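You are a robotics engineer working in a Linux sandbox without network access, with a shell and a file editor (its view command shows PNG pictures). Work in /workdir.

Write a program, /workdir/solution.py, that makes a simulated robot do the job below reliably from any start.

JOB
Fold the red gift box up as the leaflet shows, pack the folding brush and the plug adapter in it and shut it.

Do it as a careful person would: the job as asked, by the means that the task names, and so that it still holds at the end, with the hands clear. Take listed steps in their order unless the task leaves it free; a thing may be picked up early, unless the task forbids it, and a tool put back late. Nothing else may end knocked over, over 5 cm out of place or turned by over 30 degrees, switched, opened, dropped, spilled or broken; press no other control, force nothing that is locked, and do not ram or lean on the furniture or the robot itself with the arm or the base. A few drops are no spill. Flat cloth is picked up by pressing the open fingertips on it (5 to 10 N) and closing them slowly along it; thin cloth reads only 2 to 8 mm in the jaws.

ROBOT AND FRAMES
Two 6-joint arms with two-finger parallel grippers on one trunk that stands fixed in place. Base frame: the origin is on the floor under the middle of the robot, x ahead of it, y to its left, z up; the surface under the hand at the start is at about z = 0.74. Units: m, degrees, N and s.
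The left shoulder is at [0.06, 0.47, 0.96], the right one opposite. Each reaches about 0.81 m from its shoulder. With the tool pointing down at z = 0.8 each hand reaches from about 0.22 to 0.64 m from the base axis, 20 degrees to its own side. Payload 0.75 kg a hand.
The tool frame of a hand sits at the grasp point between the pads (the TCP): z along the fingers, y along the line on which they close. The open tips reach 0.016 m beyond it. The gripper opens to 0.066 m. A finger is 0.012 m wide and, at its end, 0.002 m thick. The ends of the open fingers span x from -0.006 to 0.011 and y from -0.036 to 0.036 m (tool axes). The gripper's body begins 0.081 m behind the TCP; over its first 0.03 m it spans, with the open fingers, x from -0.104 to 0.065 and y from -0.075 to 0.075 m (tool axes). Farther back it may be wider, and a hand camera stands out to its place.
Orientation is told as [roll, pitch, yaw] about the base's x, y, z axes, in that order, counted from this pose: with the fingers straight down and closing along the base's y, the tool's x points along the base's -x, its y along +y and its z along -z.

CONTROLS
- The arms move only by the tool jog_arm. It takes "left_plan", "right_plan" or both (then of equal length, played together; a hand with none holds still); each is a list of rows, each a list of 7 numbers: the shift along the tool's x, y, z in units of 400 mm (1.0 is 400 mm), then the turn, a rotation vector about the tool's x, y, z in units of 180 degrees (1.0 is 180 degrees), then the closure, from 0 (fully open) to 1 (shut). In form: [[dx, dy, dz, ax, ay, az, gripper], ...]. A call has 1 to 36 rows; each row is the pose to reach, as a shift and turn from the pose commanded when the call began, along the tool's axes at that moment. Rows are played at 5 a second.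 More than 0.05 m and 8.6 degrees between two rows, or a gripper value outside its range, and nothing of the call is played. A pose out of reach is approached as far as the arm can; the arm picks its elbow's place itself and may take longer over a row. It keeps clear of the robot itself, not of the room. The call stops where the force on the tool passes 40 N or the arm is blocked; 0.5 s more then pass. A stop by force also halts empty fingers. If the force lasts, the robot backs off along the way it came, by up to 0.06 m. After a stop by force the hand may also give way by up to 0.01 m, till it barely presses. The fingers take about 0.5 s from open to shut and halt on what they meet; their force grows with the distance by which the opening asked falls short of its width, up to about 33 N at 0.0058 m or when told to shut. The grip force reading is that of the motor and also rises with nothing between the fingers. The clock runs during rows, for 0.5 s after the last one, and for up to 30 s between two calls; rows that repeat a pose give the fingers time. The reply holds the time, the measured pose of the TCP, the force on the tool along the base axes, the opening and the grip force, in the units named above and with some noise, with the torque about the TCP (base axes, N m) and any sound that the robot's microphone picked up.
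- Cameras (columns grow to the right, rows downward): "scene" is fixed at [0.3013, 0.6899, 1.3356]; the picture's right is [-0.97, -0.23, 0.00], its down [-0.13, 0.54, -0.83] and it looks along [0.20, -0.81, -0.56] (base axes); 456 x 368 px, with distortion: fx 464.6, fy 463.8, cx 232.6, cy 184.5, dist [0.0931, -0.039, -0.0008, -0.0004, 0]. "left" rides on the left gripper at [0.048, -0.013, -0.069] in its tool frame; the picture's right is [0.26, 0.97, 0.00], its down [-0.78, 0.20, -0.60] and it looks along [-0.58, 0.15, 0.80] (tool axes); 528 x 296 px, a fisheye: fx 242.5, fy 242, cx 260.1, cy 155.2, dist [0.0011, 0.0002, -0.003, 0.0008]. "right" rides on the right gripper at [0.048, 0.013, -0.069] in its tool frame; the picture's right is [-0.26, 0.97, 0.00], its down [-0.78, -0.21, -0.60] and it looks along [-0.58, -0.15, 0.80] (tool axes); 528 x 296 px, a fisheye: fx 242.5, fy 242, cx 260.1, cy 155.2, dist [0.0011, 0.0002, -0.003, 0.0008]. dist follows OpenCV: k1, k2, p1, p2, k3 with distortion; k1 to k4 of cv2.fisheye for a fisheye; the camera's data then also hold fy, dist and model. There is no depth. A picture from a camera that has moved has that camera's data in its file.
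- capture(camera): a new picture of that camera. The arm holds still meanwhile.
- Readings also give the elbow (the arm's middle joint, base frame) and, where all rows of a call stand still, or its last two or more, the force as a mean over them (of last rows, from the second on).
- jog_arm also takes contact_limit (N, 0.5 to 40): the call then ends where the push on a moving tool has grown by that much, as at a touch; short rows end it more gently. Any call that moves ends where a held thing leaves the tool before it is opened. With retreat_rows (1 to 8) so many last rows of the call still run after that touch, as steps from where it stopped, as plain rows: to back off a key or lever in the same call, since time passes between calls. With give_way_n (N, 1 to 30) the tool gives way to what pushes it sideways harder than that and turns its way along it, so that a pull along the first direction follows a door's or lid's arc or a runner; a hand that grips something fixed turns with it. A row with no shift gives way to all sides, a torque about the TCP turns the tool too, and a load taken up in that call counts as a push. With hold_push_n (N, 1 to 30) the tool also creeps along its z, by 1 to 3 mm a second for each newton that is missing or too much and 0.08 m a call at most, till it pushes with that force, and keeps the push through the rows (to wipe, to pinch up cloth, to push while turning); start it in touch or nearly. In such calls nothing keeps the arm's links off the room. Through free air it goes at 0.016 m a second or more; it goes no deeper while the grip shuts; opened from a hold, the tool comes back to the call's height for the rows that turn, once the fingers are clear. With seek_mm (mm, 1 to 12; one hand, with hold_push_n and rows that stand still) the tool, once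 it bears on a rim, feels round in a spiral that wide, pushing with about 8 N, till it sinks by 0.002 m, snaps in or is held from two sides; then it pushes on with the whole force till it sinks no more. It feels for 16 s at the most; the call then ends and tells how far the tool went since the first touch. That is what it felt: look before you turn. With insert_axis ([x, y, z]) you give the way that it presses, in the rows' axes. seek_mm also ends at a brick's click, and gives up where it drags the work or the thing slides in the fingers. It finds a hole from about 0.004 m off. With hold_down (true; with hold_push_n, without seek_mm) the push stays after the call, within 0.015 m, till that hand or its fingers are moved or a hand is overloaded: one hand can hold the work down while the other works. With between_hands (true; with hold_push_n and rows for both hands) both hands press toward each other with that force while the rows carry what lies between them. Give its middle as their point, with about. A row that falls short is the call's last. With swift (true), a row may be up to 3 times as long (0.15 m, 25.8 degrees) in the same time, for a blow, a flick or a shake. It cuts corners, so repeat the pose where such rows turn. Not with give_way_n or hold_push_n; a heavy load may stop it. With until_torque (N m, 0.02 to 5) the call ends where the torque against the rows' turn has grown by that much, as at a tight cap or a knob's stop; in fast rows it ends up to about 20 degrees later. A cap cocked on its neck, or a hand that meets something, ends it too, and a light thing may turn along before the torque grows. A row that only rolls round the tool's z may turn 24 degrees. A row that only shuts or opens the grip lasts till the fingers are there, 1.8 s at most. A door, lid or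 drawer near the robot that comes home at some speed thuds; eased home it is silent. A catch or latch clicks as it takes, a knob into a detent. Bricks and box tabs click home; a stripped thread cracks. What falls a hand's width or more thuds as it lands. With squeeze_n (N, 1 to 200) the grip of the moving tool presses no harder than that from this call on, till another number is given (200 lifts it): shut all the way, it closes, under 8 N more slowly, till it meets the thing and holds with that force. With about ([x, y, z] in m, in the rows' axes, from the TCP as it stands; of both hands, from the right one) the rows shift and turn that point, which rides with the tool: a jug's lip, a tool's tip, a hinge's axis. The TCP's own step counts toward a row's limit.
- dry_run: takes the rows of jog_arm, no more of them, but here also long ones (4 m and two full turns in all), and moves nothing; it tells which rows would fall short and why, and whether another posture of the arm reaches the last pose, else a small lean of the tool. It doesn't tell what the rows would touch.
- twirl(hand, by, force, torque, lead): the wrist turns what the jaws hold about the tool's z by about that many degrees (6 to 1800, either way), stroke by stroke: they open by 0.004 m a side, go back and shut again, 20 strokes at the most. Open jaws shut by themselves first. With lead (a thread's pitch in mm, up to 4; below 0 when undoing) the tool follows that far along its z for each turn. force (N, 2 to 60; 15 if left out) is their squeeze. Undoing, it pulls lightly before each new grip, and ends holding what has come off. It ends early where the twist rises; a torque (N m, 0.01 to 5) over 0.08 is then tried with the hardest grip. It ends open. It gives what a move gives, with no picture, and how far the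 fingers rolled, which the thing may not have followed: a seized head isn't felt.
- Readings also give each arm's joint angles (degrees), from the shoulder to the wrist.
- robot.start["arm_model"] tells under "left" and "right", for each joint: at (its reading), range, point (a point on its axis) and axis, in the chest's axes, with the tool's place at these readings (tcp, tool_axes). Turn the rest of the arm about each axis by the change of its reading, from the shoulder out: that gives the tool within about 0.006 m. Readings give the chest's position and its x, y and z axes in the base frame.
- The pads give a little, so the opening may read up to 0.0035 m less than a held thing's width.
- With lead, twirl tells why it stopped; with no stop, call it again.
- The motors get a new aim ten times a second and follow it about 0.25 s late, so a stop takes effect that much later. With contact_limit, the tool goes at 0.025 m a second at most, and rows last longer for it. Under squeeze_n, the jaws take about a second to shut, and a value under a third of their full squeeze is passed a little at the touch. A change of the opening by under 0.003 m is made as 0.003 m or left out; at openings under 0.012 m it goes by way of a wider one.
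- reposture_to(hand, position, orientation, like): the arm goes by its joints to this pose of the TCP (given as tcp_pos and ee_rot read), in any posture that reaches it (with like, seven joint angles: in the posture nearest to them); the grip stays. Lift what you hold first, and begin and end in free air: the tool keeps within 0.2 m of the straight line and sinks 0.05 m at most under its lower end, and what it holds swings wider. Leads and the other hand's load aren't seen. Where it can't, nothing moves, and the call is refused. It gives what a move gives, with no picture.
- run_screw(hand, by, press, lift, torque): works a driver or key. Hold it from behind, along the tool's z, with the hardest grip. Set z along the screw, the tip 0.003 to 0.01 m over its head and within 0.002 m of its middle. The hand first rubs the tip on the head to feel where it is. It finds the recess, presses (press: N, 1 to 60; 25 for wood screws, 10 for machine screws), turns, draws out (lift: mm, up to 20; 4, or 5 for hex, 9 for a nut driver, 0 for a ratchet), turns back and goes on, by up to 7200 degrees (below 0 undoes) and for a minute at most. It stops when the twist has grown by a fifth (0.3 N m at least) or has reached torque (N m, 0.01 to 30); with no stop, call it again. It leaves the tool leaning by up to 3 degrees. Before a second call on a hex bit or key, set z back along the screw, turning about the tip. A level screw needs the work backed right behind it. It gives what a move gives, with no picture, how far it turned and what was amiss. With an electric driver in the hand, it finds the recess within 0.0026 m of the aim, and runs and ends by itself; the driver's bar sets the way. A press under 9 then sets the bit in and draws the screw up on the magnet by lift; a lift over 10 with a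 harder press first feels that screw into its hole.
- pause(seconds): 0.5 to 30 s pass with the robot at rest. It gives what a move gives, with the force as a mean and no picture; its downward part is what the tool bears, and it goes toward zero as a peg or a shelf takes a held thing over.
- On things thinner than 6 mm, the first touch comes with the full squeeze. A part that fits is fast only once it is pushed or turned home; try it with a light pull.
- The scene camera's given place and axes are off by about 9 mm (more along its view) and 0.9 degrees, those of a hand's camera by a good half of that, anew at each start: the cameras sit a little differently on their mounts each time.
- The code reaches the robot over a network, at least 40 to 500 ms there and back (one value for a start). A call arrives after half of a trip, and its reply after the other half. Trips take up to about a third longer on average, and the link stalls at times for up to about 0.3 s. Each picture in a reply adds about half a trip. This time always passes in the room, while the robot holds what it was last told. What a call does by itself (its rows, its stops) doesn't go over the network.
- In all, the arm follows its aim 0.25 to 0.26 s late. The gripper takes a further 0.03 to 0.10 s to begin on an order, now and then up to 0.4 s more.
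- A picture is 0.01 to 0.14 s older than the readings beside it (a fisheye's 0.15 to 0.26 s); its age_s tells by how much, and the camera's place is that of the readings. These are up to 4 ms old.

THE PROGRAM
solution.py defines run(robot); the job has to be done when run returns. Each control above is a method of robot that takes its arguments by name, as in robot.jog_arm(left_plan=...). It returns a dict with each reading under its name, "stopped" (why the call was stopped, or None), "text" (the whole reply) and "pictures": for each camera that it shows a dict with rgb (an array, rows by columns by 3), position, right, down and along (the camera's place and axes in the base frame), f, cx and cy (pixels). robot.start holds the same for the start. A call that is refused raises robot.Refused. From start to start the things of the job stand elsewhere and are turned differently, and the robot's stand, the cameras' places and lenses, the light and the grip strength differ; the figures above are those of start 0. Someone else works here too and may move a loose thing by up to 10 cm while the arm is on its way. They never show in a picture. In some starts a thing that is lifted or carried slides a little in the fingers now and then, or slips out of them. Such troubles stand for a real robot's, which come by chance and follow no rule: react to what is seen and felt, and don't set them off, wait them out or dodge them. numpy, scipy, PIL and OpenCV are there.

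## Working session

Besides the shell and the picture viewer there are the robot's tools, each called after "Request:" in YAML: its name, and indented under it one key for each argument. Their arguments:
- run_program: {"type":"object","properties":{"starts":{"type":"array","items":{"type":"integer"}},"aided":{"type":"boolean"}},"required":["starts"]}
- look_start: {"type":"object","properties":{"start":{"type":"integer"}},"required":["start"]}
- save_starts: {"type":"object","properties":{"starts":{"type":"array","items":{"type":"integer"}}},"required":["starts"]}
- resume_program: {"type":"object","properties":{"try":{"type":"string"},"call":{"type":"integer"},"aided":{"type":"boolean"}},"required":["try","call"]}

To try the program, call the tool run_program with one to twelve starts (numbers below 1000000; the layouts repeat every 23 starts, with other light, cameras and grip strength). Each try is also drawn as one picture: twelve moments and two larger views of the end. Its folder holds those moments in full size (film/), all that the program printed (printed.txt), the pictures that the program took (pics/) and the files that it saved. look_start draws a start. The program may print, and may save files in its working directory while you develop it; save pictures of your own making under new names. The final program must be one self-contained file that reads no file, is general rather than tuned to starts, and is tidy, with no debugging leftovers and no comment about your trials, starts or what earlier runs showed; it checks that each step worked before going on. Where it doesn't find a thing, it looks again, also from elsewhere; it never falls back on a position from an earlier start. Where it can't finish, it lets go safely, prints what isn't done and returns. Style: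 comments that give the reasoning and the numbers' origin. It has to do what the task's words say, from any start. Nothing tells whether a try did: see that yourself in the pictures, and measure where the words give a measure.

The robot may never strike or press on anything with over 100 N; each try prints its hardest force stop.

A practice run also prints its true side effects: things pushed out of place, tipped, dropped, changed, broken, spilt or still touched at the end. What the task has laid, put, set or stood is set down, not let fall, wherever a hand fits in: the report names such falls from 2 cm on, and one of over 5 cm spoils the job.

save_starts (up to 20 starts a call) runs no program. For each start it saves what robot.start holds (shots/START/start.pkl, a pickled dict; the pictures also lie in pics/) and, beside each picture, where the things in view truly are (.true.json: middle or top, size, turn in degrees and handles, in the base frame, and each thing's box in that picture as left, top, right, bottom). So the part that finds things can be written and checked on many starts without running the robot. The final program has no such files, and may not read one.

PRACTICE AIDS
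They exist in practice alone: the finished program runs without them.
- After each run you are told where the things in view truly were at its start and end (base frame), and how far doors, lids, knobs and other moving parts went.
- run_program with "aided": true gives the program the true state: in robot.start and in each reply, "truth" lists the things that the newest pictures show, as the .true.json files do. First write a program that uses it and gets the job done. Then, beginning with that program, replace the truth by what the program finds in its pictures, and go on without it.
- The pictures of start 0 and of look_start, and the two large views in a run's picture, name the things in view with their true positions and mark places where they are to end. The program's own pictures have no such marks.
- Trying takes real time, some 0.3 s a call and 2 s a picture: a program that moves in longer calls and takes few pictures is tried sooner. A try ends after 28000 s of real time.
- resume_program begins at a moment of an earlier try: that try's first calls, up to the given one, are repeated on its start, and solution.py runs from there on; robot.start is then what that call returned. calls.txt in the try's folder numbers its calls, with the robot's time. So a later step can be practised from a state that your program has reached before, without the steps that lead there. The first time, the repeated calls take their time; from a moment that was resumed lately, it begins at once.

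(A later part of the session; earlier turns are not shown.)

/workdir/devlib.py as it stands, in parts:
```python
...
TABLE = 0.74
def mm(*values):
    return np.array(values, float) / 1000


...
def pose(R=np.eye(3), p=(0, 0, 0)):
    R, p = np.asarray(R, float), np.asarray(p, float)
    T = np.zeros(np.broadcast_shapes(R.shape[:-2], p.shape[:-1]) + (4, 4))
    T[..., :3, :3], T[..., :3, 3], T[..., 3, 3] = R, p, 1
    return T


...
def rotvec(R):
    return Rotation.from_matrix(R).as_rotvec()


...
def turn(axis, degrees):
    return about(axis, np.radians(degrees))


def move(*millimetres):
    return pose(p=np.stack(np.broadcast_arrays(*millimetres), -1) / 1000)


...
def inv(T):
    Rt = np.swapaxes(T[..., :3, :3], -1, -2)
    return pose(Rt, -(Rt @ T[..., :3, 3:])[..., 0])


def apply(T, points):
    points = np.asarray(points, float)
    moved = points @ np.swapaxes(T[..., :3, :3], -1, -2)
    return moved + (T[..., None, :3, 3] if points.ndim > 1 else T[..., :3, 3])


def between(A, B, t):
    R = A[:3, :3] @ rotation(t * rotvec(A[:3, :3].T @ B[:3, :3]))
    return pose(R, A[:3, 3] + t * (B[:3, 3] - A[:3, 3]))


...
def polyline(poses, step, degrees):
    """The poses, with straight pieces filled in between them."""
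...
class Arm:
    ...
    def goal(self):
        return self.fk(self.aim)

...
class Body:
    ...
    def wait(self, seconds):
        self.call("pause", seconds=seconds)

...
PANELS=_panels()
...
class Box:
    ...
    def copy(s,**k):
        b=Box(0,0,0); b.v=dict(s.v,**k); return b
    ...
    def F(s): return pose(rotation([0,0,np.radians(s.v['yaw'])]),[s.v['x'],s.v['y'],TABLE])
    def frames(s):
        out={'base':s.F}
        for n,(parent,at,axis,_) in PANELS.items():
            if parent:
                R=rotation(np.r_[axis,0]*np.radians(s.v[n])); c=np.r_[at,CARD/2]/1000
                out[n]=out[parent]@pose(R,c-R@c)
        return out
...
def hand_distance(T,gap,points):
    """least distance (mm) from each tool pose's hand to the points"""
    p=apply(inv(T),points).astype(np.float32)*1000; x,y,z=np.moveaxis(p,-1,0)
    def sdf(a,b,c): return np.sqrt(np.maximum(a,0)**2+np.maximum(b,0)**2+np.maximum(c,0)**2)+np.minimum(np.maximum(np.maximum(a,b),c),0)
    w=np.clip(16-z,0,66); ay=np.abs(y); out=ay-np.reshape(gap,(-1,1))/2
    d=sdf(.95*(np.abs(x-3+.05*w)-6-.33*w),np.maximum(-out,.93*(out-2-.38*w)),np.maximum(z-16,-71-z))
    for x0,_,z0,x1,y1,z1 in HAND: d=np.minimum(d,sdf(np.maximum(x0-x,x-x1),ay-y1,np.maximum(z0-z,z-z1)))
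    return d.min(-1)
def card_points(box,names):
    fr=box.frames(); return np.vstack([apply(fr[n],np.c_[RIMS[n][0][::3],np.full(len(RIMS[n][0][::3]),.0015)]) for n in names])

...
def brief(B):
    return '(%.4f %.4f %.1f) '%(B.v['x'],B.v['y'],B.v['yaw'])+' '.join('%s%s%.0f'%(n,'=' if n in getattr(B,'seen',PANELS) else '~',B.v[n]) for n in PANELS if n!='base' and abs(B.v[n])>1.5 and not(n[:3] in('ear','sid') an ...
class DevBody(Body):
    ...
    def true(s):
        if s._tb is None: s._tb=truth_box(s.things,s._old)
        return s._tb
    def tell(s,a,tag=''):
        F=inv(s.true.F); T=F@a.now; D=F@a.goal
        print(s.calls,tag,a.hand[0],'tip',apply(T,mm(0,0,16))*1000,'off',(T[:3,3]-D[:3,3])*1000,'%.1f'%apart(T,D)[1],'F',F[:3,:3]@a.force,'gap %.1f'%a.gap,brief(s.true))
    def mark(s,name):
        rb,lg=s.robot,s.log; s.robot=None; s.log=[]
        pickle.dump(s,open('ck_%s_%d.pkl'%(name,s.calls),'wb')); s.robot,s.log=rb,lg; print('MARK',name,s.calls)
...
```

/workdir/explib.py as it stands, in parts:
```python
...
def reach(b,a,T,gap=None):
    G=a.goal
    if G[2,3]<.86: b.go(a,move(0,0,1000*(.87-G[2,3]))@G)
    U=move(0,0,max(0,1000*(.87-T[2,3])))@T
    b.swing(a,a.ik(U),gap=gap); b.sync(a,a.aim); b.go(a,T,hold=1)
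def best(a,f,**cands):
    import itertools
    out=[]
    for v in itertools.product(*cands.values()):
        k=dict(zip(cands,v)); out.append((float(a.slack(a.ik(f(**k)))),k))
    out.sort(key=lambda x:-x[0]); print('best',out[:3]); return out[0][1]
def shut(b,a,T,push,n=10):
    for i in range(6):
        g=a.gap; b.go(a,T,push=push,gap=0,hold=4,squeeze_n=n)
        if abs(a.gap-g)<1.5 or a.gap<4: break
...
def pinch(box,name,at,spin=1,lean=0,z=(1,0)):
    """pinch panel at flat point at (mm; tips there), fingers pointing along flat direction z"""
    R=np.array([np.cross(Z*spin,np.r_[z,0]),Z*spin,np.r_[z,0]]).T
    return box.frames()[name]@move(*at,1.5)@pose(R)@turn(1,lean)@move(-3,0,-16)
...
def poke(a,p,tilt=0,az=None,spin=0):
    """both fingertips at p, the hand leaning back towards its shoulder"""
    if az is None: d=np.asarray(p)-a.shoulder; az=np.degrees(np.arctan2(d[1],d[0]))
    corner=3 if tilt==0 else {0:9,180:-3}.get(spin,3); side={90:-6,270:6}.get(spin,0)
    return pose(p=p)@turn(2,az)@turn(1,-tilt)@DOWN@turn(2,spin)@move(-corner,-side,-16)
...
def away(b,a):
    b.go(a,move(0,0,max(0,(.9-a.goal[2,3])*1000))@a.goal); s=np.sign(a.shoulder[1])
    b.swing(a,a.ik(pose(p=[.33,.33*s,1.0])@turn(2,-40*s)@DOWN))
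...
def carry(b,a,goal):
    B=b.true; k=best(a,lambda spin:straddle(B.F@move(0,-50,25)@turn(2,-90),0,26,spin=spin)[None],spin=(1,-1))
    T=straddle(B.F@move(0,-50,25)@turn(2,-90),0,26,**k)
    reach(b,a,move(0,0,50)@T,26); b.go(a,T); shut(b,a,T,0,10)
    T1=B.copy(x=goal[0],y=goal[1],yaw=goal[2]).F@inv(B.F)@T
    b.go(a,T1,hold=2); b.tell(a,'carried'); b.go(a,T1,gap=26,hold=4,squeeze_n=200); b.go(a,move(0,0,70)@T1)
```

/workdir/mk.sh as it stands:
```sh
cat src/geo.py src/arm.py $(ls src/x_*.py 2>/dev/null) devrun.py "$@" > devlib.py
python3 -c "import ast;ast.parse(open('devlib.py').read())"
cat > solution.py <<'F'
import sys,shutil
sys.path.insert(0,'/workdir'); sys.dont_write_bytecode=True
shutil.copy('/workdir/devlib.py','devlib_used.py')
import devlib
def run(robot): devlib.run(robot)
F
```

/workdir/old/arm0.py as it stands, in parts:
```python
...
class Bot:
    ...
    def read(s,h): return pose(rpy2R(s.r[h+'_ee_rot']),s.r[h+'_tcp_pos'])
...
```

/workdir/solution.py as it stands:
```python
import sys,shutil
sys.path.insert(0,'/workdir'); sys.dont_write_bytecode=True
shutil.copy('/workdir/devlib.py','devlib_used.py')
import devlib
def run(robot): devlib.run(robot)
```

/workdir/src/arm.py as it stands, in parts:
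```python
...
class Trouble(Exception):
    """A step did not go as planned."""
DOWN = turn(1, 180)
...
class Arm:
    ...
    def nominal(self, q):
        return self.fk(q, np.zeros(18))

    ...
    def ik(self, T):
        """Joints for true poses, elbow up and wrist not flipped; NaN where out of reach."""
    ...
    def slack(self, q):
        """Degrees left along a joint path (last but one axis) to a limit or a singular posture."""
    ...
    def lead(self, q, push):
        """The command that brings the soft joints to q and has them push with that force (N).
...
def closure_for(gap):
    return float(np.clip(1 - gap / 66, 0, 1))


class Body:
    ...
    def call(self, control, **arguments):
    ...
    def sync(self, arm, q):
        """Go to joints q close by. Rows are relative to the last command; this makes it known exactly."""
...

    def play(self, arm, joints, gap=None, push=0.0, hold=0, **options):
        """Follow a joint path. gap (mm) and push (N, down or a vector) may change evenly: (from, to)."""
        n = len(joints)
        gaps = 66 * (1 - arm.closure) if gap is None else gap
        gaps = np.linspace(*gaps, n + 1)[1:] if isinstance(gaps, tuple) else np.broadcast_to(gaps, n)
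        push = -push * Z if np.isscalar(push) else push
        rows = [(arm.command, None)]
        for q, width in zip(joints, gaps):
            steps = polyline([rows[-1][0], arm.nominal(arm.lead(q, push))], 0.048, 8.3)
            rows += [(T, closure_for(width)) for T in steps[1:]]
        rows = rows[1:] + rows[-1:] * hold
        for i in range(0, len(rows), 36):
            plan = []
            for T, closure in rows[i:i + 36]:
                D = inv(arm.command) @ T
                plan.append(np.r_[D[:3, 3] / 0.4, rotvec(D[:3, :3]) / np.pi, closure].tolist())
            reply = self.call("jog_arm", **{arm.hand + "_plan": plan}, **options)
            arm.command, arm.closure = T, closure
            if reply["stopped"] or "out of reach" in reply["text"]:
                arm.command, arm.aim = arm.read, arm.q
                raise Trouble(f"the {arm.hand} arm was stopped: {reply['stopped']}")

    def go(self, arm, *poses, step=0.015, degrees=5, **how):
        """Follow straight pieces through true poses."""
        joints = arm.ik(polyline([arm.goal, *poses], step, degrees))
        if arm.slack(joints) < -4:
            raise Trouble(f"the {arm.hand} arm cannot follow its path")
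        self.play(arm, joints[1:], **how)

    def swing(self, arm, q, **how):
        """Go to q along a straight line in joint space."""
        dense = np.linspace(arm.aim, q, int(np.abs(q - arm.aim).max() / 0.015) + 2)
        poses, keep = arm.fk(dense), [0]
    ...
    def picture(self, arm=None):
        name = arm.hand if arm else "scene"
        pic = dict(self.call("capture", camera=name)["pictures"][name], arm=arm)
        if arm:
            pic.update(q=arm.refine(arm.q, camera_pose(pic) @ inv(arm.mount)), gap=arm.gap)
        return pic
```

View /workdir/v/a.png

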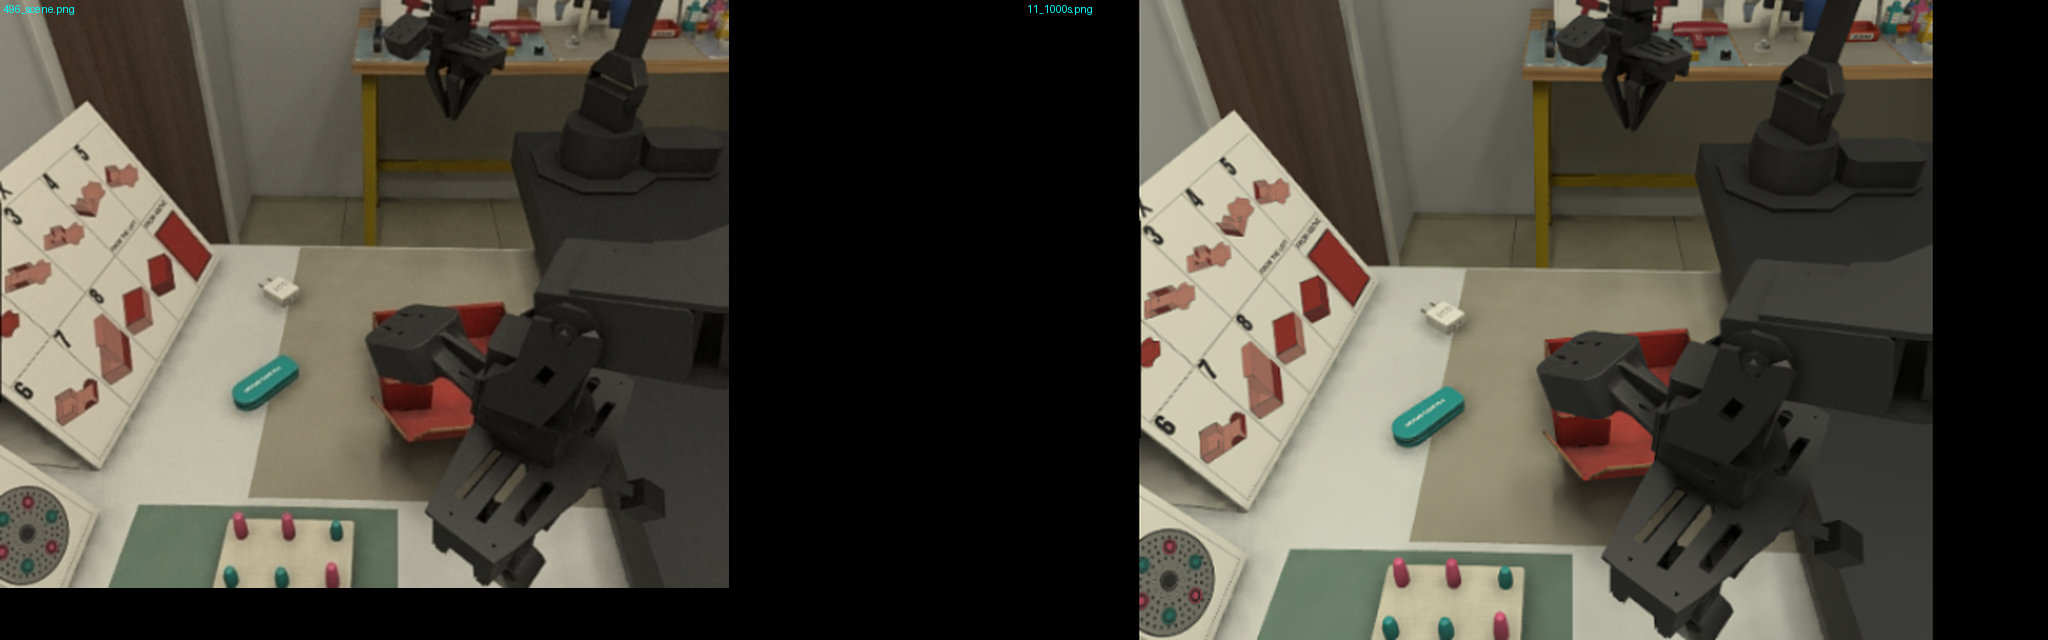

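```bash
cd /workdir; python3 - <<'E'
s=open('src/arm.py').read()
a=s.index('    def play(self'); b=s.index('    def go(self')
new='''    def play(self, arm, joints, gap=None, push=0.0, hold=0, **options):
        self.together([(arm, joints, gap, push)], hold, **options)

    def together(self, tracks, hold=0, **options):
        """Play equally long tracks (arm, joints, gaps in mm, push in N: downward or a vector)."""
        arms, paths = [track[0] for track in tracks], []
        for arm, joints, gap, push in tracks:
            gaps = np.broadcast_to(66 * (1 - arm.closure) if gap is None else gap, len(joints))
            push = -push * Z if np.isscalar(push) else push
            paths.append([(arm.nominal(arm.lead(q, push)), closure_for(g)) for q, g in zip(joints, gaps)])
        rows, last = [], [arm.command for arm in arms]
        for goals in zip(*paths):
            n = max(len(polyline([A, B], 0.048, 8.3)) - 1 for A, (B, _) in zip(last, goals))
            rows += [[(between(A, B, k / n), c) for A, (B, c) in zip(last, goals)] for k in range(1, n + 1)]
            last = [B for B, _ in goals]
        rows += rows[-1:] * hold
        for i in range(0, len(rows), 36):
            plans = {arm.hand + "_plan": [] for arm in arms}
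            for row in rows[i:i + 36]:
                for arm, (T, closure) in zip(arms, row):
                    D = inv(arm.command) @ T
                    plans[arm.hand + "_plan"].append([*D[:3, 3] / 0.4, *rotvec(D[:3, :3]) / np.pi, closure])
            reply = self.call("jog_arm", **{k: np.array(v).tolist() for k, v in plans.items()}, **options)
            stopped = reply["stopped"] or "out of reach" in reply["text"]
            for arm, (T, closure) in zip(arms, row):
                arm.command, arm.closure = T, closure
                if stopped:
                    arm.command, arm.aim = arm.read, arm.q
            if stopped:
                raise Trouble(f"the arm was stopped: {reply['stopped']}")

'''
open('src/arm.py','w').write(s[:a]+new+s[b:])
E
cat >> explib.py <<'E'
def thing(b,name):
    for t in b.things:
        if t['name']==name: return t
def item_frame(t):
    return pose(p=[t['centre'][0],t['centre'][1],TABLE])@turn(2,t['yaw']+(90 if 'adapter' in t['name'] else 0))
def grip(lean,roll,spin): return move(0,0,5)@turn(1,lean)@turn(0,roll)@turn(2,spin)@DOWN@move(-3,0,-16)
def pack(b,name,at,width):
    import itertools
    b.picture(); I=item_frame(thing(b,name)); B=b.true; out=[]
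    card=card_points(B,[n for n in PANELS if n!='base'])
    for a,lean,roll,spin,flip in itertools.product(b.arms,range(-40,41,5),(-6,0,6),(0,180),(0,180)):
        G=grip(lean,roll,spin); T=I@G; P=B.F@move(*at,3)@turn(2,flip)@G
        s=min(a.slack(a.ik(np.array([T,move(0,0,40)@T]))),a.slack(a.ik(np.array([P,move(0,0,80)@P]))))
        if s<8: continue
        c=hand_distance(np.array([P,move(0,0,30)@P]),width+6,card).min()
        out.append((abs(lean)+2*abs(roll)-min(c,8)*5,c,s,a.hand,lean,roll,spin,flip,a,T,P))
    out.sort(key=lambda x:x[0]); print([o[:8] for o in out[:3]]); a,T,P=out[0][-3:]
    reach(b,a,move(0,0,30)@T,66); b.go(a,T,hold=1); b.tell(a,'around'); shut(b,a,T,0,15); b.tell(a,'grip')
    b.go(a,move(0,0,40)@T); b.swing(a,a.ik(move(0,0,130)@T@move(0,0,-20))); b.swing(a,a.ik(move(0,0,130)@P)); b.sync(a,a.aim); b.tell(a,'over')
    b.go(a,move(0,0,1)@P,hold=1); b.tell(a,'down'); b.go(a,a.goal,gap=width+7,hold=4,squeeze_n=200); b.go(a,move(0,0,110)@P); b.picture(a)
    print(thing(b,name),apply(inv(b.true.F),thing(b,name)['centre'])*1000); away(b,a)
E
cat > exp2.py <<'E'
def body(b,resumed):
    L,R=b.arms
    pack(b,'plug adapter',(40,-20),38)
    pack(b,'folding brush',(-8,28),41)
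    b.picture(); b.mark('packed')
E
sh mk.sh explib.py exp2.py; cp runs/046_start8/ck_back_429.pkl resume.pkl
```

```text
(no output)
```

Request:
resume_program:
  try: "046_start8"
  call: 429
  aided: true

```text
start 8: the program ran to its end; ended at 1078 s after 35 calls; force stops 0; side effects: none; picture: runs/047_start8/film.png
truly, at the start (base frame, m): red gift box middle [0.355, -0.144, 0.741], turned 2.0 degrees; folding brush middle [0.575, -0.019, 0.75], turned 47.0 degrees; red gift box inside top [0.355, -0.142, 0.743], turned 2.0 degrees; plug adapter middle [0.59, -0.214, 0.751], turned -128.0 degrees; red gift box lid middle [0.348, 0.041, 0.741], turned to -0.0 degrees (shut 90.0, open 0.0); red gift box back wall middle [0.352, -0.049, 0.741], turned to -0.0 degrees (shut 90.0, open 0.0); red gift box lid flap middle [0.344, 0.126, 0.741], turned to -0.0 degrees (shut 90.0, open 0.0); red gift box right lid wing middle [0.456, 0.049, 0.741], turned to 0.0 degrees (shut 90.0, open 0.0); red gift box left lid wing middle [0.24, 0.04, 0.741], turned to 0.0 degrees (shut 90.0, open 0.0); red gift box right back ear middle [0.472, -0.047, 0.741], turned to 0.0 degrees (shut 90.0, open 0.0); red gift box left back ear middle [0.232, -0.056, 0.741], turned to 0.0 degrees (shut 90.0, open 0.0); short finger middle [0.465, 0.195, 0.76], turned -90.0 degrees; red gift box inner wall middle [0.362, -0.302, 0.741], turned to -0.0 degrees (shut 90.0, open 0.0); red gift box wall top middle [0.361, -0.271, 0.741], turned to -0.0 degrees (shut 90.0, open 0.0); red gift box front wall middle [0.359, -0.239, 0.741], turned to -0.0 degrees (shut 90.0, open 0.0); red gift box right side middle [0.475, -0.139, 0.741], turned to -0.0 degrees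 (shut 90.0, open 0.0)
truly, at the end (base frame, m): red gift box middle [0.335, -0.057, 0.741], turned 8.0 degrees; folding brush middle [0.326, -0.028, 0.753], turned -172.0 degrees; plug adapter middle [0.374, -0.069, 0.754], turned 98.0 degrees; red gift box lid flap middle [0.306, 0.156, 0.88], turned to 19.1 degrees (shut 90.0, open 0.0); long finger middle [0.465, 0.245, 0.766], turned -90.0 degrees; red gift box wall top middle [0.343, -0.12, 0.799], turned to 81.2 degrees (shut 90.0, open 0.0); red gift box right lid wing middle [0.413, 0.102, 0.834], turned to 53.7 degrees (shut 90.0, open 0.0); red gift box lid middle [0.314, 0.098, 0.819], turned to 0.2 degrees (shut 90.0, open 0.0); short finger middle [0.465, 0.195, 0.76], turned -90.0 degrees; red gift box front wall middle [0.344, -0.124, 0.77], turned to 89.6 degrees (shut 90.0, open 0.0); red gift box inner wall middle [0.343, -0.116, 0.771], turned to 98.0 degrees (shut 90.0, open 0.0); short finger middle [0.515, 0.245, 0.76], turned -90.0 degrees; diffuser bowl middle [0.565, 0.37, 0.796], turned -90.0 degrees; red gift box left lid wing middle [0.216, 0.076, 0.834], turned to 53.2 degrees (shut 90.0, open 0.0); long finger middle [0.515, 0.195, 0.766], turned -90.0 degrees; short finger middle [0.565, 0.245, 0.76], turned -90.0 degrees
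truly, parts that move: red gift box lid turns from 90 (shut) to 0 (open) degrees: -0 at the start, -0.1 to 10 on the way, 0.2 at the end; red gift box back wall turns from 90 (shut) to 0 (open) degrees: -0 at the start, -0.1 to 90.4 on the way, 40.7 at the end; red gift box lid flap turns from 90 (shut) to 0 (open) degrees: -0 at the start, -5.5 to 85 on the way, 19.1 at the end; red gift box right lid wing turns from 90 (shut) to 0 (open) degrees: 0 at the start, 0 to 53.9 on the way, 53.7 at the end; red gift box left lid wing turns from 90 (shut) to 0 (open) degrees: 0 at the start, 0 to 53.3 on the way, 53.2 at the end; red gift box right back ear turns from 90 (shut) to 0 (open) degrees: 0 at the start, 0 to 89.9 on the way, 86.5 at the end; red gift box left back ear turns from 90 (shut) to 0 (open) degrees: 0 at the start, 0 to 89.9 on the way, 87.9 at the end; red gift box inner wall turns from 90 (shut) to 0 (open) degrees: -0 at the start, -0 to 99 on the way, 98 at the end
[(np.float64(-3.0915687561035163), np.float64(3.0183137512207034), array(23.7), 'right', 0, 6, 0, 180), (np.float64(-3.0915687561035163), np.float64(3.0183137512207034), array(25.1), 'right', 0, 6, 180, 180), (np.float64(4.177537727355956), np.float64(2.564492454528809), array(20.3), 'right', 5, 6, 180, 180)]
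434 around r tip [ 233.5 -192.3    5.3] off [0.3 1.  0.3] 0.4 F [1.2 0.9 2.1] gap 65.8 (0.3348 -0.0566 7.9) front=90 rim=81 inner=98 back~42 flap=19 wingR=54 wingL~53
436 grip r tip [ 231.6 -193.8    3. ] off [-1.4 -0.4 -2. ] 0.2 F [-5.9 -1.5  3.1] gap 38.2 (0.3348 -0.0566 7.9) front=90 rim=81 inner=98 back~42 flap=19 wingR=54 wingL~53
440 over r tip [ 37.7 -20.  137.3] off [ 0.6  0.  -0.7] 0.1 F [ 4.9  5.  -1.5] gap 38.2 (0.3348 -0.0566 8.0) front=90 rim=81 inner=98 back=42 flap=19 wingR=54 wingL=53
441 down r tip [ 37.1 -18.7   9.5] off [0.1 1.3 0.5] 0.5 F [1.1 1.  1.4] gap 38.2 (0.3348 -0.0566 8.0) front=90 rim=81 inner=98 back=42 flap=19 wingR=54 wingL=53
{'name': 'plug adapter', 'centre': [0.374, -0.069, 0.754], 'size': [0.038, 0.064, 0.022], 'yaw': 98.0, 'tilt': 0, 'foot_top_z': [0.743, 0.765]} [ 37.3 -16.8  14. ]
[(np.float64(51.48430824279785), np.float64(-4.29686164855957), array(10.1), 'right', -30, 0, 0, 180), (np.float64(56.7245979309082), np.float64(-2.9449195861816406), array(12.3), 'right', -30, -6, 0, 180), (np.float64(72.21166963577271), np.float64(-6.042333927154542), array(10.4), 'right', -30, 6, 180, 0)]
451 around r tip [246.5   8.7   7.6] off [-0.5  1.3  1.1] 0.2 F [-9.8 -5.7  2.4] gap 66.0 (0.3349 -0.0574 7.7) front=90 rim=81 inner=98 back=42 flap=19 wingR=54 wingL~53
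453 grip r tip [248.    9.1   7.4] off [0.9 1.7 0.8] 0.7 F [-1.3 -1.4  2.1] gap 38.6 (0.3349 -0.0574 7.7) front=90 rim=81 inner=98 back=42 flap=19 wingR=54 wingL~53
457 over r tip [ -9.4  28.5 138.9] off [ 1.1  0.5 -0.6] 0.3 F [-0.7 -1.2 -0.9] gap 38.6 (0.3348 -0.0574 7.7) front=90 rim=81 inner=98 back=42 flap~19 wingR=54 wingL=53
458 down r tip [-10.1  28.7  12.8] off [0.4 0.7 2.3] 0.3 F [-8.9 -8.3  3.3] gap 38.6 (0.3348 -0.0574 7.7) front=90 rim=81 inner=98 back=42 flap~19 wingR=54 wingL=53
{'name': 'folding brush', 'centre': [0.326, -0.028, 0.753], 'size': [0.096, 0.041, 0.02], 'yaw': -172.0, 'tilt': 0, 'foot_top_z': [0.743, 0.763]} [-4.9 30.2 13. ]
MARK packed 464
```

```bash
cd /workdir; cat >> explib.py <<'E'
def recrease(b,a,goal=116):
    B=b.true; f0=B.v['flap']
    def P(f,spin): return pinch(B.copy(flap=f),'flap',(0,246.6+12),spin,z=(0,-1))
    k=best(a,lambda spin:np.array([P(f,spin) for f in np.linspace(f0,goal,8)]),spin=(1,-1))
    T=P(f0,**k); reach(b,a,T@move(0,0,-55),30); b.go(a,T); shut(b,a,T,0,10); b.tell(a,'pinched')
    b.go(a,*[P(f,**k) for f in np.linspace(f0,goal,14)],hold=25); b.tell(a,'bent')
    b.go(a,*[P(f,**k) for f in np.linspace(goal,68,7)]); b.go(a,a.goal,gap=30,hold=4,squeeze_n=200); b.go(a,a.goal@move(0,0,-55)); b.tell(a,'off')
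def both(b,paths,gap=None,push=(0.,0.),step=.012,hold=0):
    b.together([(a,a.ik(np.array(p)),gap,f) for a,p,f in zip(b.arms,paths,push)],hold)
def wingtip(B,k,d,w,off=0,tilt=50,spin=0):
    fr=B.frames()['wingR' if k>0 else 'wingL']; p=apply(fr,mm(k*(87+w),123.8+d,-off))
    return poke(None,p,tilt,B.v['yaw']+(180 if k>0 else 0),spin)
E
cat > exp2.py <<'E'
def body(b,resumed):
    L,R=b.arms
    recrease(b,L); away(b,L)
    carry(b,R,(.35,-.04,-90)); away(b,R); b.picture(); b.mark('turned')
    B=b.true; print(brief(B)); d,w=90,25
    def P(k,off=0,**v): return wingtip(B.copy(**v),k,d,w,off)
    for a,k in((L,1),(R,-1)):
        print(a.slack(a.ik(np.array([P(k,30),P(k,back=90,wingR=103,wingL=103),P(k,back=90,lid=70,wingR=103,wingL=103)]))))
        reach(b,a,P(k,25),0)
    both(b,[[P(k,o) for o in(18,10,4)]+[P(k,wingR=x,wingL=x) for x in np.linspace(55,103,8)] for k in(1,-1)],hold=1); b.tell(L,'in'); b.tell(R,'in'); b.picture()
    keys=[(B.v['back'],0),(70,0),(90,0),(90,20),(90,35),(90,50),(90,68)]
    for k0,k1 in zip(keys,keys[1:]):
        both(b,[[P(k,wingR=103,wingL=103,back=x,lid=y) for x,y in np.linspace(k0,k1,7)[1:]] for k in(1,-1)],hold=1); b.picture(); b.tell(L,str(k1))
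    b.wait(5); b.mark('wingsin')
    both(b,[[move(0,s*10,0)@a.goal,move(0,s*25,10)@a.goal,move(0,s*60,40)@a.goal] for a,s in((L,1),(R,-1))],hold=3); b.picture(); b.tell(L,'released')
E
sh mk.sh explib.py exp2.py; cp runs/047_start8/ck_packed_464.pkl resume.pkl
```

```text
(no output)
```

Request:
resume_program:
  try: "047_start8"
  call: 464
  aided: true

```text
start 8: the program ran to its end; ended at 1090 s after 5 calls; force stops 0; side effects: gift box flap is still touched; picture: runs/048_start8/film.png
truly, at the start (base frame, m): red gift box middle [0.355, -0.144, 0.741], turned 2.0 degrees; folding brush middle [0.575, -0.019, 0.75], turned 47.0 degrees; red gift box inside top [0.355, -0.142, 0.743], turned 2.0 degrees; plug adapter middle [0.59, -0.214, 0.751], turned -128.0 degrees; red gift box lid middle [0.348, 0.041, 0.741], turned to -0.0 degrees (shut 90.0, open 0.0); red gift box back wall middle [0.352, -0.049, 0.741], turned to -0.0 degrees (shut 90.0, open 0.0); red gift box lid flap middle [0.344, 0.126, 0.741], turned to -0.0 degrees (shut 90.0, open 0.0); red gift box right lid wing middle [0.456, 0.049, 0.741], turned to 0.0 degrees (shut 90.0, open 0.0); red gift box left lid wing middle [0.24, 0.04, 0.741], turned to 0.0 degrees (shut 90.0, open 0.0); red gift box right back ear middle [0.472, -0.047, 0.741], turned to 0.0 degrees (shut 90.0, open 0.0); red gift box left back ear middle [0.232, -0.056, 0.741], turned to 0.0 degrees (shut 90.0, open 0.0); short finger middle [0.465, 0.195, 0.76], turned -90.0 degrees; red gift box inner wall middle [0.362, -0.302, 0.741], turned to -0.0 degrees (shut 90.0, open 0.0); red gift box wall top middle [0.361, -0.271, 0.741], turned to -0.0 degrees (shut 90.0, open 0.0); red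 gift box front wall middle [0.359, -0.239, 0.741], turned to -0.0 degrees (shut 90.0, open 0.0); red gift box right side middle [0.475, -0.139, 0.741], turned to -0.0 degrees (shut 90.0, open 0.0)
truly, at the end (base frame, m): red gift box middle [0.334, -0.057, 0.741], turned 8.0 degrees; folding brush middle [0.326, -0.028, 0.753], turned -172.0 degrees; red gift box inside top [0.334, -0.056, 0.743], turned 8.0 degrees; plug adapter middle [0.374, -0.069, 0.754], turned 98.0 degrees; red gift box lid flap middle [0.305, 0.155, 0.88], turned to 18.7 degrees (shut 90.0, open 0.0); red gift box lid middle [0.313, 0.097, 0.819], turned to 0.2 degrees (shut 90.0, open 0.0); red gift box left lid wing middle [0.216, 0.075, 0.834], turned to 53.2 degrees (shut 90.0, open 0.0); red gift box right lid wing middle [0.413, 0.102, 0.834], turned to 53.7 degrees (shut 90.0, open 0.0); red gift box back wall middle [0.322, 0.03, 0.76], turned to 40.9 degrees (shut 90.0, open 0.0); red gift box left back ear middle [0.264, -0.002, 0.77], turned to 87.9 degrees (shut 90.0, open 0.0); red gift box right back ear middle [0.387, 0.015, 0.77], turned to 86.5 degrees (shut 90.0, open 0.0); short finger middle [0.465, 0.195, 0.76], turned -90.0 degrees; long finger middle [0.465, 0.245, 0.766], turned -90.0 degrees; long finger middle [0.515, 0.195, 0.766], turned -90.0 degrees; red gift box left side middle [0.244, -0.07, 0.77], turned to 89.9 degrees (shut 90.0, open 0.0); red gift box right side middle [0.425, -0.045, 0.77], turned to 90.0 degrees (shut 90.0, open 0.0)
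truly, parts that move: red gift box lid turns from 90 (shut) to 0 (open) degrees: -0 at the start, -0 to 0.3 on the way, 0.2 at the end; red gift box back wall turns from 90 (shut) to 0 (open) degrees: -0 at the start, -0 to 41.8 on the way, 40.9 at the end; red gift box lid flap turns from 90 (shut) to 0 (open) degrees: -0 at the start, -0 to 19.1 on the way, 18.7 at the end; red gift box right lid wing turns from 90 (shut) to 0 (open) degrees: 0 at the start, 0 to 53.7 on the way, 53.7 at the end; red gift box left lid wing turns from 90 (shut) to 0 (open) degrees: 0 at the start, 0 to 53.2 on the way, 53.2 at the end; red gift box right back ear turns from 90 (shut) to 0 (open) degrees: 0 at the start, 0 to 88.4 on the way, 86.5 at the end; red gift box left back ear turns from 90 (shut) to 0 (open) degrees: 0 at the start, 0 to 88 on the way, 87.9 at the end; red gift box inner wall turns from 90 (shut) to 0 (open) degrees: -0 at the start, -0 to 98 on the way, 98 at the end
best [(-18.108321357681664, {'spin': 1}), (-19.195034316015672, {'spin': -1})]
469 pinched l tip [ -2.8 207.8 129.4] off [-0.3 -0.8 -0.2] 0.2 F [-2.4  2.9  0.2] gap 2.2 (0.3342 -0.0573 7.8) front~90 rim~81 inner~98 back=41 flap=19 wingR=54 wingL=53
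Traceback (most recent call last):
  File "/workdir/devlib.py", line 528, in run
    try: body(b,robot.start['time_s']>0.5)
         ~~~~^^^^^^^^^^^^^^^^^^^^^^^^^^^^^
  File "/workdir/devlib.py", line 741, in body
    recrease(b,L); away(b,L)
    ~~~~~~~~^^^^^
  File "/workdir/devlib.py", line 732, in recrease
    b.go(a,*[P(f,**k) for f in np.linspace(f0,goal,14)],hold=25); b.tell(a,'bent')
    ~~~~^^^^^^^^^^^^^^^^^^^^^^^^^^^^^^^^^^^^^^^^^^^^^^^^^^^^^^^^
  File "/workdir/devlib.py", line 314, in go
    raise Trouble(f"the {arm.hand} arm cannot follow its path")
devlib.Trouble: the left arm cannot follow its path
```

```bash
cd /workdir; cat >> explib.py <<'E'
def recrease(b,a,goal=116):
    B=b.true; f0=B.v['flap']
    def P(f,spin,lean): return pinch(B.copy(flap=f),'flap',(-spin*lean*.8,246.6+14),spin,lean,z=(0,-1))
    k=best(a,lambda **k:np.array([P(f,**k) for f in np.linspace(f0,goal,8)]),spin=(1,-1),lean=(-60,-45,-30,0,30,45,60))
    T=P(f0,**k); print(apply(inv(B.F),T[:3,3])*1000,(inv(B.F)@T)[:3,2]); reach(b,a,T@move(0,0,-55),30); b.go(a,T); shut(b,a,T,0,10); b.tell(a,'pinched')
    b.go(a,*[P(f,**k) for f in np.linspace(f0,goal,14)],hold=25); b.tell(a,'bent')
    b.go(a,*[P(f,**k) for f in np.linspace(goal,68,7)]); b.go(a,a.goal,gap=30,hold=4,squeeze_n=200); b.go(a,a.goal@move(0,0,-55)); b.tell(a,'off')
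E
python3 - <<'E'
s=open('/workdir/exp2.py').read()
s=s.replace("    recrease(b,L); away(b,L)\n","").replace("b.picture(); b.mark('turned')","b.picture(); recrease(b,R); away(b,R); b.picture(); b.mark('turned')")
open('/workdir/exp2.py','w').write(s)
E
sh mk.sh explib.py exp2.py
```

```text
(no output)
```

Request:
resume_program:
  try: "047_start8"
  call: 464
  aided: true

```text
start 8: the program ran to its end; ended at 1143 s after 25 calls; force stops 0; side effects: none; picture: runs/049_start8/film.png
truly, at the start (base frame, m): red gift box middle [0.355, -0.144, 0.741], turned 2.0 degrees; folding brush middle [0.575, -0.019, 0.75], turned 47.0 degrees; red gift box inside top [0.355, -0.142, 0.743], turned 2.0 degrees; plug adapter middle [0.59, -0.214, 0.751], turned -128.0 degrees; red gift box lid middle [0.348, 0.041, 0.741], turned to -0.0 degrees (shut 90.0, open 0.0); red gift box back wall middle [0.352, -0.049, 0.741], turned to -0.0 degrees (shut 90.0, open 0.0); red gift box lid flap middle [0.344, 0.126, 0.741], turned to -0.0 degrees (shut 90.0, open 0.0); red gift box right lid wing middle [0.456, 0.049, 0.741], turned to 0.0 degrees (shut 90.0, open 0.0); red gift box left lid wing middle [0.24, 0.04, 0.741], turned to 0.0 degrees (shut 90.0, open 0.0); red gift box right back ear middle [0.472, -0.047, 0.741], turned to 0.0 degrees (shut 90.0, open 0.0); red gift box left back ear middle [0.232, -0.056, 0.741], turned to 0.0 degrees (shut 90.0, open 0.0); short finger middle [0.465, 0.195, 0.76], turned -90.0 degrees; red gift box inner wall middle [0.362, -0.302, 0.741], turned to -0.0 degrees (shut 90.0, open 0.0); red gift box wall top middle [0.361, -0.271, 0.741], turned to -0.0 degrees (shut 90.0, open 0.0); red gift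 box front wall middle [0.359, -0.239, 0.741], turned to -0.0 degrees (shut 90.0, open 0.0); red gift box right side middle [0.475, -0.139, 0.741], turned to -0.0 degrees (shut 90.0, open 0.0)
truly, at the end (base frame, m): red gift box middle [0.351, -0.03, 0.741], turned -91.0 degrees; folding brush middle [0.38, -0.026, 0.753], turned 89.0 degrees; red gift box inside top [0.353, -0.03, 0.743], turned -91.0 degrees; plug adapter middle [0.332, -0.067, 0.754], turned -1.0 degrees; long finger middle [0.465, 0.245, 0.766], turned -90.0 degrees; center button middle [0.45, 0.455, 0.749], turned -90.0 degrees; short finger middle [0.465, 0.195, 0.76], turned -90.0 degrees; red gift box right lid wing middle [0.501, -0.136, 0.828], turned to 42.7 degrees (shut 90.0, open 0.0); red gift box right side middle [0.349, -0.121, 0.77], turned to 90.0 degrees (shut 90.0, open 0.0); short finger middle [0.515, 0.245, 0.76], turned -90.0 degrees; diffuser bowl middle [0.565, 0.37, 0.796], turned -90.0 degrees; long finger middle [0.515, 0.195, 0.766], turned -90.0 degrees; short finger middle [0.565, 0.245, 0.76], turned -90.0 degrees; air baffle middle [0.47, 0.535, 0.752], turned -90.0 degrees; red gift box left side middle [0.354, 0.062, 0.77], turned to 89.9 degrees (shut 90.0, open 0.0); long finger middle [0.565, 0.195, 0.766], turned -90.0 degrees
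truly, parts that move: red gift box lid turns from 90 (shut) to 0 (open) degrees: -0 at the start, -0.3 to 16.8 on the way, 4.8 at the end; red gift box back wall turns from 90 (shut) to 0 (open) degrees: -0 at the start, -0 to 40.7 on the way, 36.2 at the end; red gift box lid flap turns from 90 (shut) to 0 (open) degrees: -0 at the start, -0 to 92.9 on the way, 53.2 at the end; red gift box right lid wing turns from 90 (shut) to 0 (open) degrees: 0 at the start, 0 to 53.7 on the way, 42.7 at the end; red gift box left lid wing turns from 90 (shut) to 0 (open) degrees: 0 at the start, 0 to 53.2 on the way, 53.1 at the end; red gift box right back ear turns from 90 (shut) to 0 (open) degrees: 0 at the start, 0 to 86.5 on the way, 86.5 at the end; red gift box left back ear turns from 90 (shut) to 0 (open) degrees: 0 at the start, 0 to 87.9 on the way, 87.7 at the end; red gift box inner wall turns from 90 (shut) to 0 (open) degrees: -0 at the start, -0 to 98.8 on the way, 97.8 at the end
best [(41.59381049593766, {'spin': -1}), (39.72237786930662, {'spin': 1})]
471 carried r tip [  3.9 -63.2  24.9] off [-0.1  0.6 -0.1] 0.1 F [ 6.2 -2.4  1.4] gap 8.9 (0.3508 -0.0382 -89.3) front=90 rim=82 inner=99 back=40 flap=19 wingR=54 wingL=53
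best [(9.177224296083539, {'spin': -1, 'lean': 60}), (-99.0, {'spin': 1, 'lean': -60}), (-99.0, {'spin': 1, 'lean': -45})]
[ 63.4 214.  134.4] [-0.9 -0.3 -0.4]
481 pinched r tip [ 48.4 211.2 126.3] off [-1.2  1.2 -1.3] 0.2 F [-0.1  1.7  0.7] gap 2.4 (0.3509 -0.0382 -89.3) front=90 rim=81 inner=98 back=40 flap=19 wingR=54 wingL=53
483 bent r tip [ 63.6 204.7 127.1] off [5.7 6.1 4.6] 1.2 F [0.9 2.1 5.5] gap 8.2 (0.3492 -0.0203 -92.2) front=90 rim=81 inner=98 back=26 lid=17 flap=93 wingR=38 wingL=53 UP25,16
486 off r tip [ 98.3 196.2 154.3] off [-0.2  0.8 -0.4] 0.1 F [-3.3  7.8 -3.4] gap 30.5 (0.3514 -0.0296 -91.5) front~90 rim=81 inner=98 back=36 lid=5 flap=53 wingR=43 wingL=53
MARK turned 489
(0.3513 -0.0297 -91.5) front~90 rim=81 inner~98 back~36 lid~5 flap~53 wingR=43 wingL=53
-99.0
Traceback (most recent call last):
  File "/workdir/devlib.py", line 528, in run
    try: body(b,robot.start['time_s']>0.5)
         ~~~~^^^^^^^^^^^^^^^^^^^^^^^^^^^^^
  File "/workdir/devlib.py", line 753, in body
    reach(b,a,P(k,25),0)
    ~~~~~^^^^^^^^^^^^^^^
  File "/workdir/devlib.py", line 540, in reach
    b.swing(a,a.ik(U),gap=gap); b.sync(a,a.aim); b.go(a,T,hold=1)
    ~~~~~~~^^^^^^^^^^^^^^^^^^^
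  File "/workdir/devlib.py", line 319, in swing
    dense = np.linspace(arm.aim, q, int(np.abs(q - arm.aim).max() / 0.015) + 2)
                                    ~~~^^^^^^^^^^^^^^^^^^^^^^^^^^^^^^^^^^^
ValueError: cannot convert float NaN to integer
```

```bash
cd /workdir; sed -i 's/lean=(-60,-45,-30,0,30,45,60)/lean=(-20,0,20)/' explib.py; python3 - <<'E'
s=open('/workdir/exp2.py').read()
s=s.replace("b.picture(); recrease(b,R); away(b,R); ","").replace("    carry(b,R","    recrease(b,L,100); away(b,L)\n    carry(b,R").replace("((L,1),(R,-1)):\n        print","((L,-1),(R,1)):\n        print").replace("for k in(1,-1)","for k in(-1,1)")
open('/workdir/exp2.py','w').write(s)
E
cat exp2.py | head -12; sh mk.sh explib.py exp2.py
```

```text
def body(b,resumed):
    L,R=b.arms
    recrease(b,L,100); away(b,L)
    carry(b,R,(.35,-.04,-90)); away(b,R); b.picture(); b.mark('turned')
    B=b.true; print(brief(B)); d,w=90,25
    def P(k,off=0,**v): return wingtip(B.copy(**v),k,d,w,off)
    for a,k in((L,-1),(R,1)):
        print(a.slack(a.ik(np.array([P(k,30),P(k,back=90,wingR=103,wingL=103),P(k,back=90,lid=70,wingR=103,wingL=103)]))))
        reach(b,a,P(k,25),0)
    both(b,[[P(k,o) for o in(18,10,4)]+[P(k,wingR=x,wingL=x) for x in np.linspace(55,103,8)] for k in(-1,1)],hold=1); b.tell(L,'in'); b.tell(R,'in'); b.picture()
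    keys=[(B.v['back'],0),(70,0),(90,0),(90,20),(90,35),(90,50),(90,68)]
    for k0,k1 in zip(keys,keys[1:]):
```

Request:
resume_program:
  try: "047_start8"
  call: 464
  aided: true

```text
start 8: the program ran to its end; ended at 1181 s after 47 calls; force stops 0; side effects: none; picture: runs/050_start8/film.png
truly, at the start (base frame, m): red gift box middle [0.355, -0.144, 0.741], turned 2.0 degrees; folding brush middle [0.575, -0.019, 0.75], turned 47.0 degrees; red gift box inside top [0.355, -0.142, 0.743], turned 2.0 degrees; plug adapter middle [0.59, -0.214, 0.751], turned -128.0 degrees; red gift box lid middle [0.348, 0.041, 0.741], turned to -0.0 degrees (shut 90.0, open 0.0); red gift box back wall middle [0.352, -0.049, 0.741], turned to -0.0 degrees (shut 90.0, open 0.0); red gift box lid flap middle [0.344, 0.126, 0.741], turned to -0.0 degrees (shut 90.0, open 0.0); red gift box right lid wing middle [0.456, 0.049, 0.741], turned to 0.0 degrees (shut 90.0, open 0.0); red gift box left lid wing middle [0.24, 0.04, 0.741], turned to 0.0 degrees (shut 90.0, open 0.0); red gift box right back ear middle [0.472, -0.047, 0.741], turned to 0.0 degrees (shut 90.0, open 0.0); red gift box left back ear middle [0.232, -0.056, 0.741], turned to 0.0 degrees (shut 90.0, open 0.0); short finger middle [0.465, 0.195, 0.76], turned -90.0 degrees; red gift box inner wall middle [0.362, -0.302, 0.741], turned to -0.0 degrees (shut 90.0, open 0.0); red gift box wall top middle [0.361, -0.271, 0.741], turned to -0.0 degrees (shut 90.0, open 0.0); red gift box front wall middle [0.359, -0.239, 0.741], turned to -0.0 degrees (shut 90.0, open 0.0); red gift box right side middle [0.475, -0.139, 0.741], turned to -0.0 degrees (shut 90.0, open 0.0)
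truly, at the end (base frame, m): red gift box middle [0.243, -0.039, 0.741], turned -90.0 degrees; folding brush middle [0.274, -0.034, 0.753], turned 90.0 degrees; red gift box inside top [0.244, -0.039, 0.743], turned -90.0 degrees; plug adapter middle [0.226, -0.077, 0.754], turned -1.0 degrees; red gift box right lid wing middle [0.391, -0.138, 0.834], turned to 53.9 degrees (shut 90.0, open 0.0); red gift box left lid wing middle [0.39, 0.061, 0.834], turned to 53.7 degrees (shut 90.0, open 0.0); red gift box right back ear middle [0.307, -0.101, 0.77], turned to 88.4 degrees (shut 90.0, open 0.0); red gift box left back ear middle [0.307, 0.024, 0.77], turned to 88.0 degrees (shut 90.0, open 0.0); red gift box right side middle [0.243, -0.13, 0.77], turned to 89.9 degrees (shut 90.0, open 0.0); red gift box left side middle [0.243, 0.053, 0.77], turned to 89.8 degrees (shut 90.0, open 0.0); red gift box lid middle [0.399, -0.039, 0.819], turned to 0.2 degrees (shut 90.0, open 0.0); red gift box back wall middle [0.331, -0.039, 0.76], turned to 40.6 degrees (shut 90.0, open 0.0); red gift box lid flap middle [0.443, -0.039, 0.883], turned to 55.1 degrees (shut 90.0, open 0.0); short finger middle [0.465, 0.195, 0.76], turned -90.0 degrees; red gift box wall top middle [0.179, -0.039, 0.799], turned to 82.0 degrees (shut 90.0, open 0.0); long finger middle [0.465, 0.245, 0.766], turned -90.0 degrees
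truly, parts that move: red gift box lid turns from 90 (shut) to 0 (open) degrees: -0 at the start, -0.7 to 4.6 on the way, 0.2 at the end; red gift box back wall turns from 90 (shut) to 0 (open) degrees: -0 at the start, -0 to 85.3 on the way, 40.6 at the end; red gift box lid flap turns from 90 (shut) to 0 (open) degrees: -0 at the start, -0 to 97.1 on the way, 55.1 at the end; red gift box right lid wing turns from 90 (shut) to 0 (open) degrees: 0 at the start, 0 to 62.3 on the way, 53.9 at the end; red gift box left lid wing turns from 90 (shut) to 0 (open) degrees: 0 at the start, 0 to 62.8 on the way, 53.7 at the end; red gift box right back ear turns from 90 (shut) to 0 (open) degrees: 0 at the start, 0 to 88.4 on the way, 88.4 at the end; red gift box left back ear turns from 90 (shut) to 0 (open) degrees: 0 at the start, 0 to 89.3 on the way, 88 at the end; red gift box inner wall turns from 90 (shut) to 0 (open) degrees: -0 at the start, -0 to 98.6 on the way, 97.2 at the end
pinched l tip [-18.4 208.4 130.8] off [ 1.  -0.9  0.2] 0.4 F [-2.1  3.3  0.3] gap 2.2 (0.3349 -0.0575 7.7) front~90 rim=81 inner~98 back=41 flap=18 wingR=54 wingL=53
471 bent l tip [-18.6 193.3 128.4] off [ 0.3 -0.8  0.9] 0.4 F [-1.1  6.3  1.7] gap 2.4 (0.3363 -0.0586 8.2) front~90 rim=81 inner=98 back=40 lid=2 flap=97 wingR=54 wingL=53
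474 off l tip [-37.3 182.5 180.2] off [-0.1  0.4 -0.3] 0.2 F [-0.3  0.5 -3.1] gap 30.2 (0.3341 -0.0578 7.7) front=90 rim=81 inner=98 back=40 flap=56 wingR=54 wingL=53
best [(41.427402952824515, {'spin': -1}), (39.73807795967815, {'spin': 1})]
483 carried r tip [  4.  -63.4  24.7] off [-0.1 -0.2 -0.3] 0.1 F [ 6.1 -3.1  0.9] gap 8.9 (0.3501 -0.0384 -89.5) front=90 rim=82 inner=99 back=40 flap=56 wingR=54 wingL=53
MARK turned 488
(0.3500 -0.0383 -89.5) front~90 rim=82 inner~99 back~40 flap~56 wingR=54 wingL=53
26.72465852877078
30.939472261971552
495 in l tip [-87.8 176.4 120.3] off [-11.5   8.2  -2.2] 1.4 F [-8.7 -8.4  1.4] gap 0.0 (0.3442 -0.0363 -89.9) front~90 rim~82 inner~99 back=49 flap=56 wingR=62 wingL=63
495 in r tip [ 89.1 176.6 121. ] off [11.2  7.2 -1.6] 1.3 F [ 8.  -6.5  0.4] gap 0.0 (0.3442 -0.0363 -89.9) front~90 rim~82 inner~99 back=49 flap=56 wingR=62 wingL=63
498 (70, 0) l tip [-87.3 146.  152.7] off [-10.5  10.   -2.4] 1.3 F [-1.7  7.1 -3.3] gap 0.0 (0.3079 -0.0382 -89.6) front~90 rim~82 inner~99 back=59 flap=56 wingR=59 wingL=59 UP5,4
500 (90, 0) l tip [-88.2 142.2 152.6] off [-10.8  11.1  -3. ] 1.4 F [-1.4  7.1 -2. ] gap 0.0 (0.2603 -0.0380 -90.1) front~90 rim=82 inner~99 back=60 flap=56 wingR=58 wingL=59 UP4,4
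502 (90, 20) l tip [-87.5 135.6 144.8] off [-11.1  15.3   3. ] 2.2 F [-1.9  6.5  1. ] gap 0.0 (0.2426 -0.0384 -89.6) front=90 rim=82 inner=98 back=65 lid=3 flap=56 wingR~58 wingL=58
504 (90, 35) l tip [-80.2 107.6 125.8] off [-3.5  5.9  0.5] 0.8 F [-2.3  2.9  2.4] gap 0.0 (0.2424 -0.0380 -90.0) front=90 rim=82 inner~98 back=75 lid=5 flap=55 wingR~58 wingL=54
506 (90, 50) l tip [-77.8  91.3 104.9] off [-1.   3.   0.3] 0.4 F [-0.1  0.6  2.6] gap 0.0 (0.2425 -0.0381 -90.1) front=90 rim=82 inner~98 back=82 lid=4 flap=55 wingR~58 wingL=54
508 (90, 68) l tip [-78.9  84.5  78.3] off [-1.4  3.7  1.8] 0.7 F [-0.6  1.7  3.1] gap 0.0 (0.2424 -0.0390 -90.0) front=90 rim=82 inner=97 back=84 lid=4 flap=55 wingR~58 wingL=54
MARK wingsin 509
511 released l tip [-137.9   81.   116.8] off [-0.7  0.9  0.3] 0.1 F [ 3.   3.4 -2.9] gap 0.0 (0.2428 -0.0387 -90.1) front~90 rim=82 inner~97 back=41 flap=55 wingR=54 wingL=54
```

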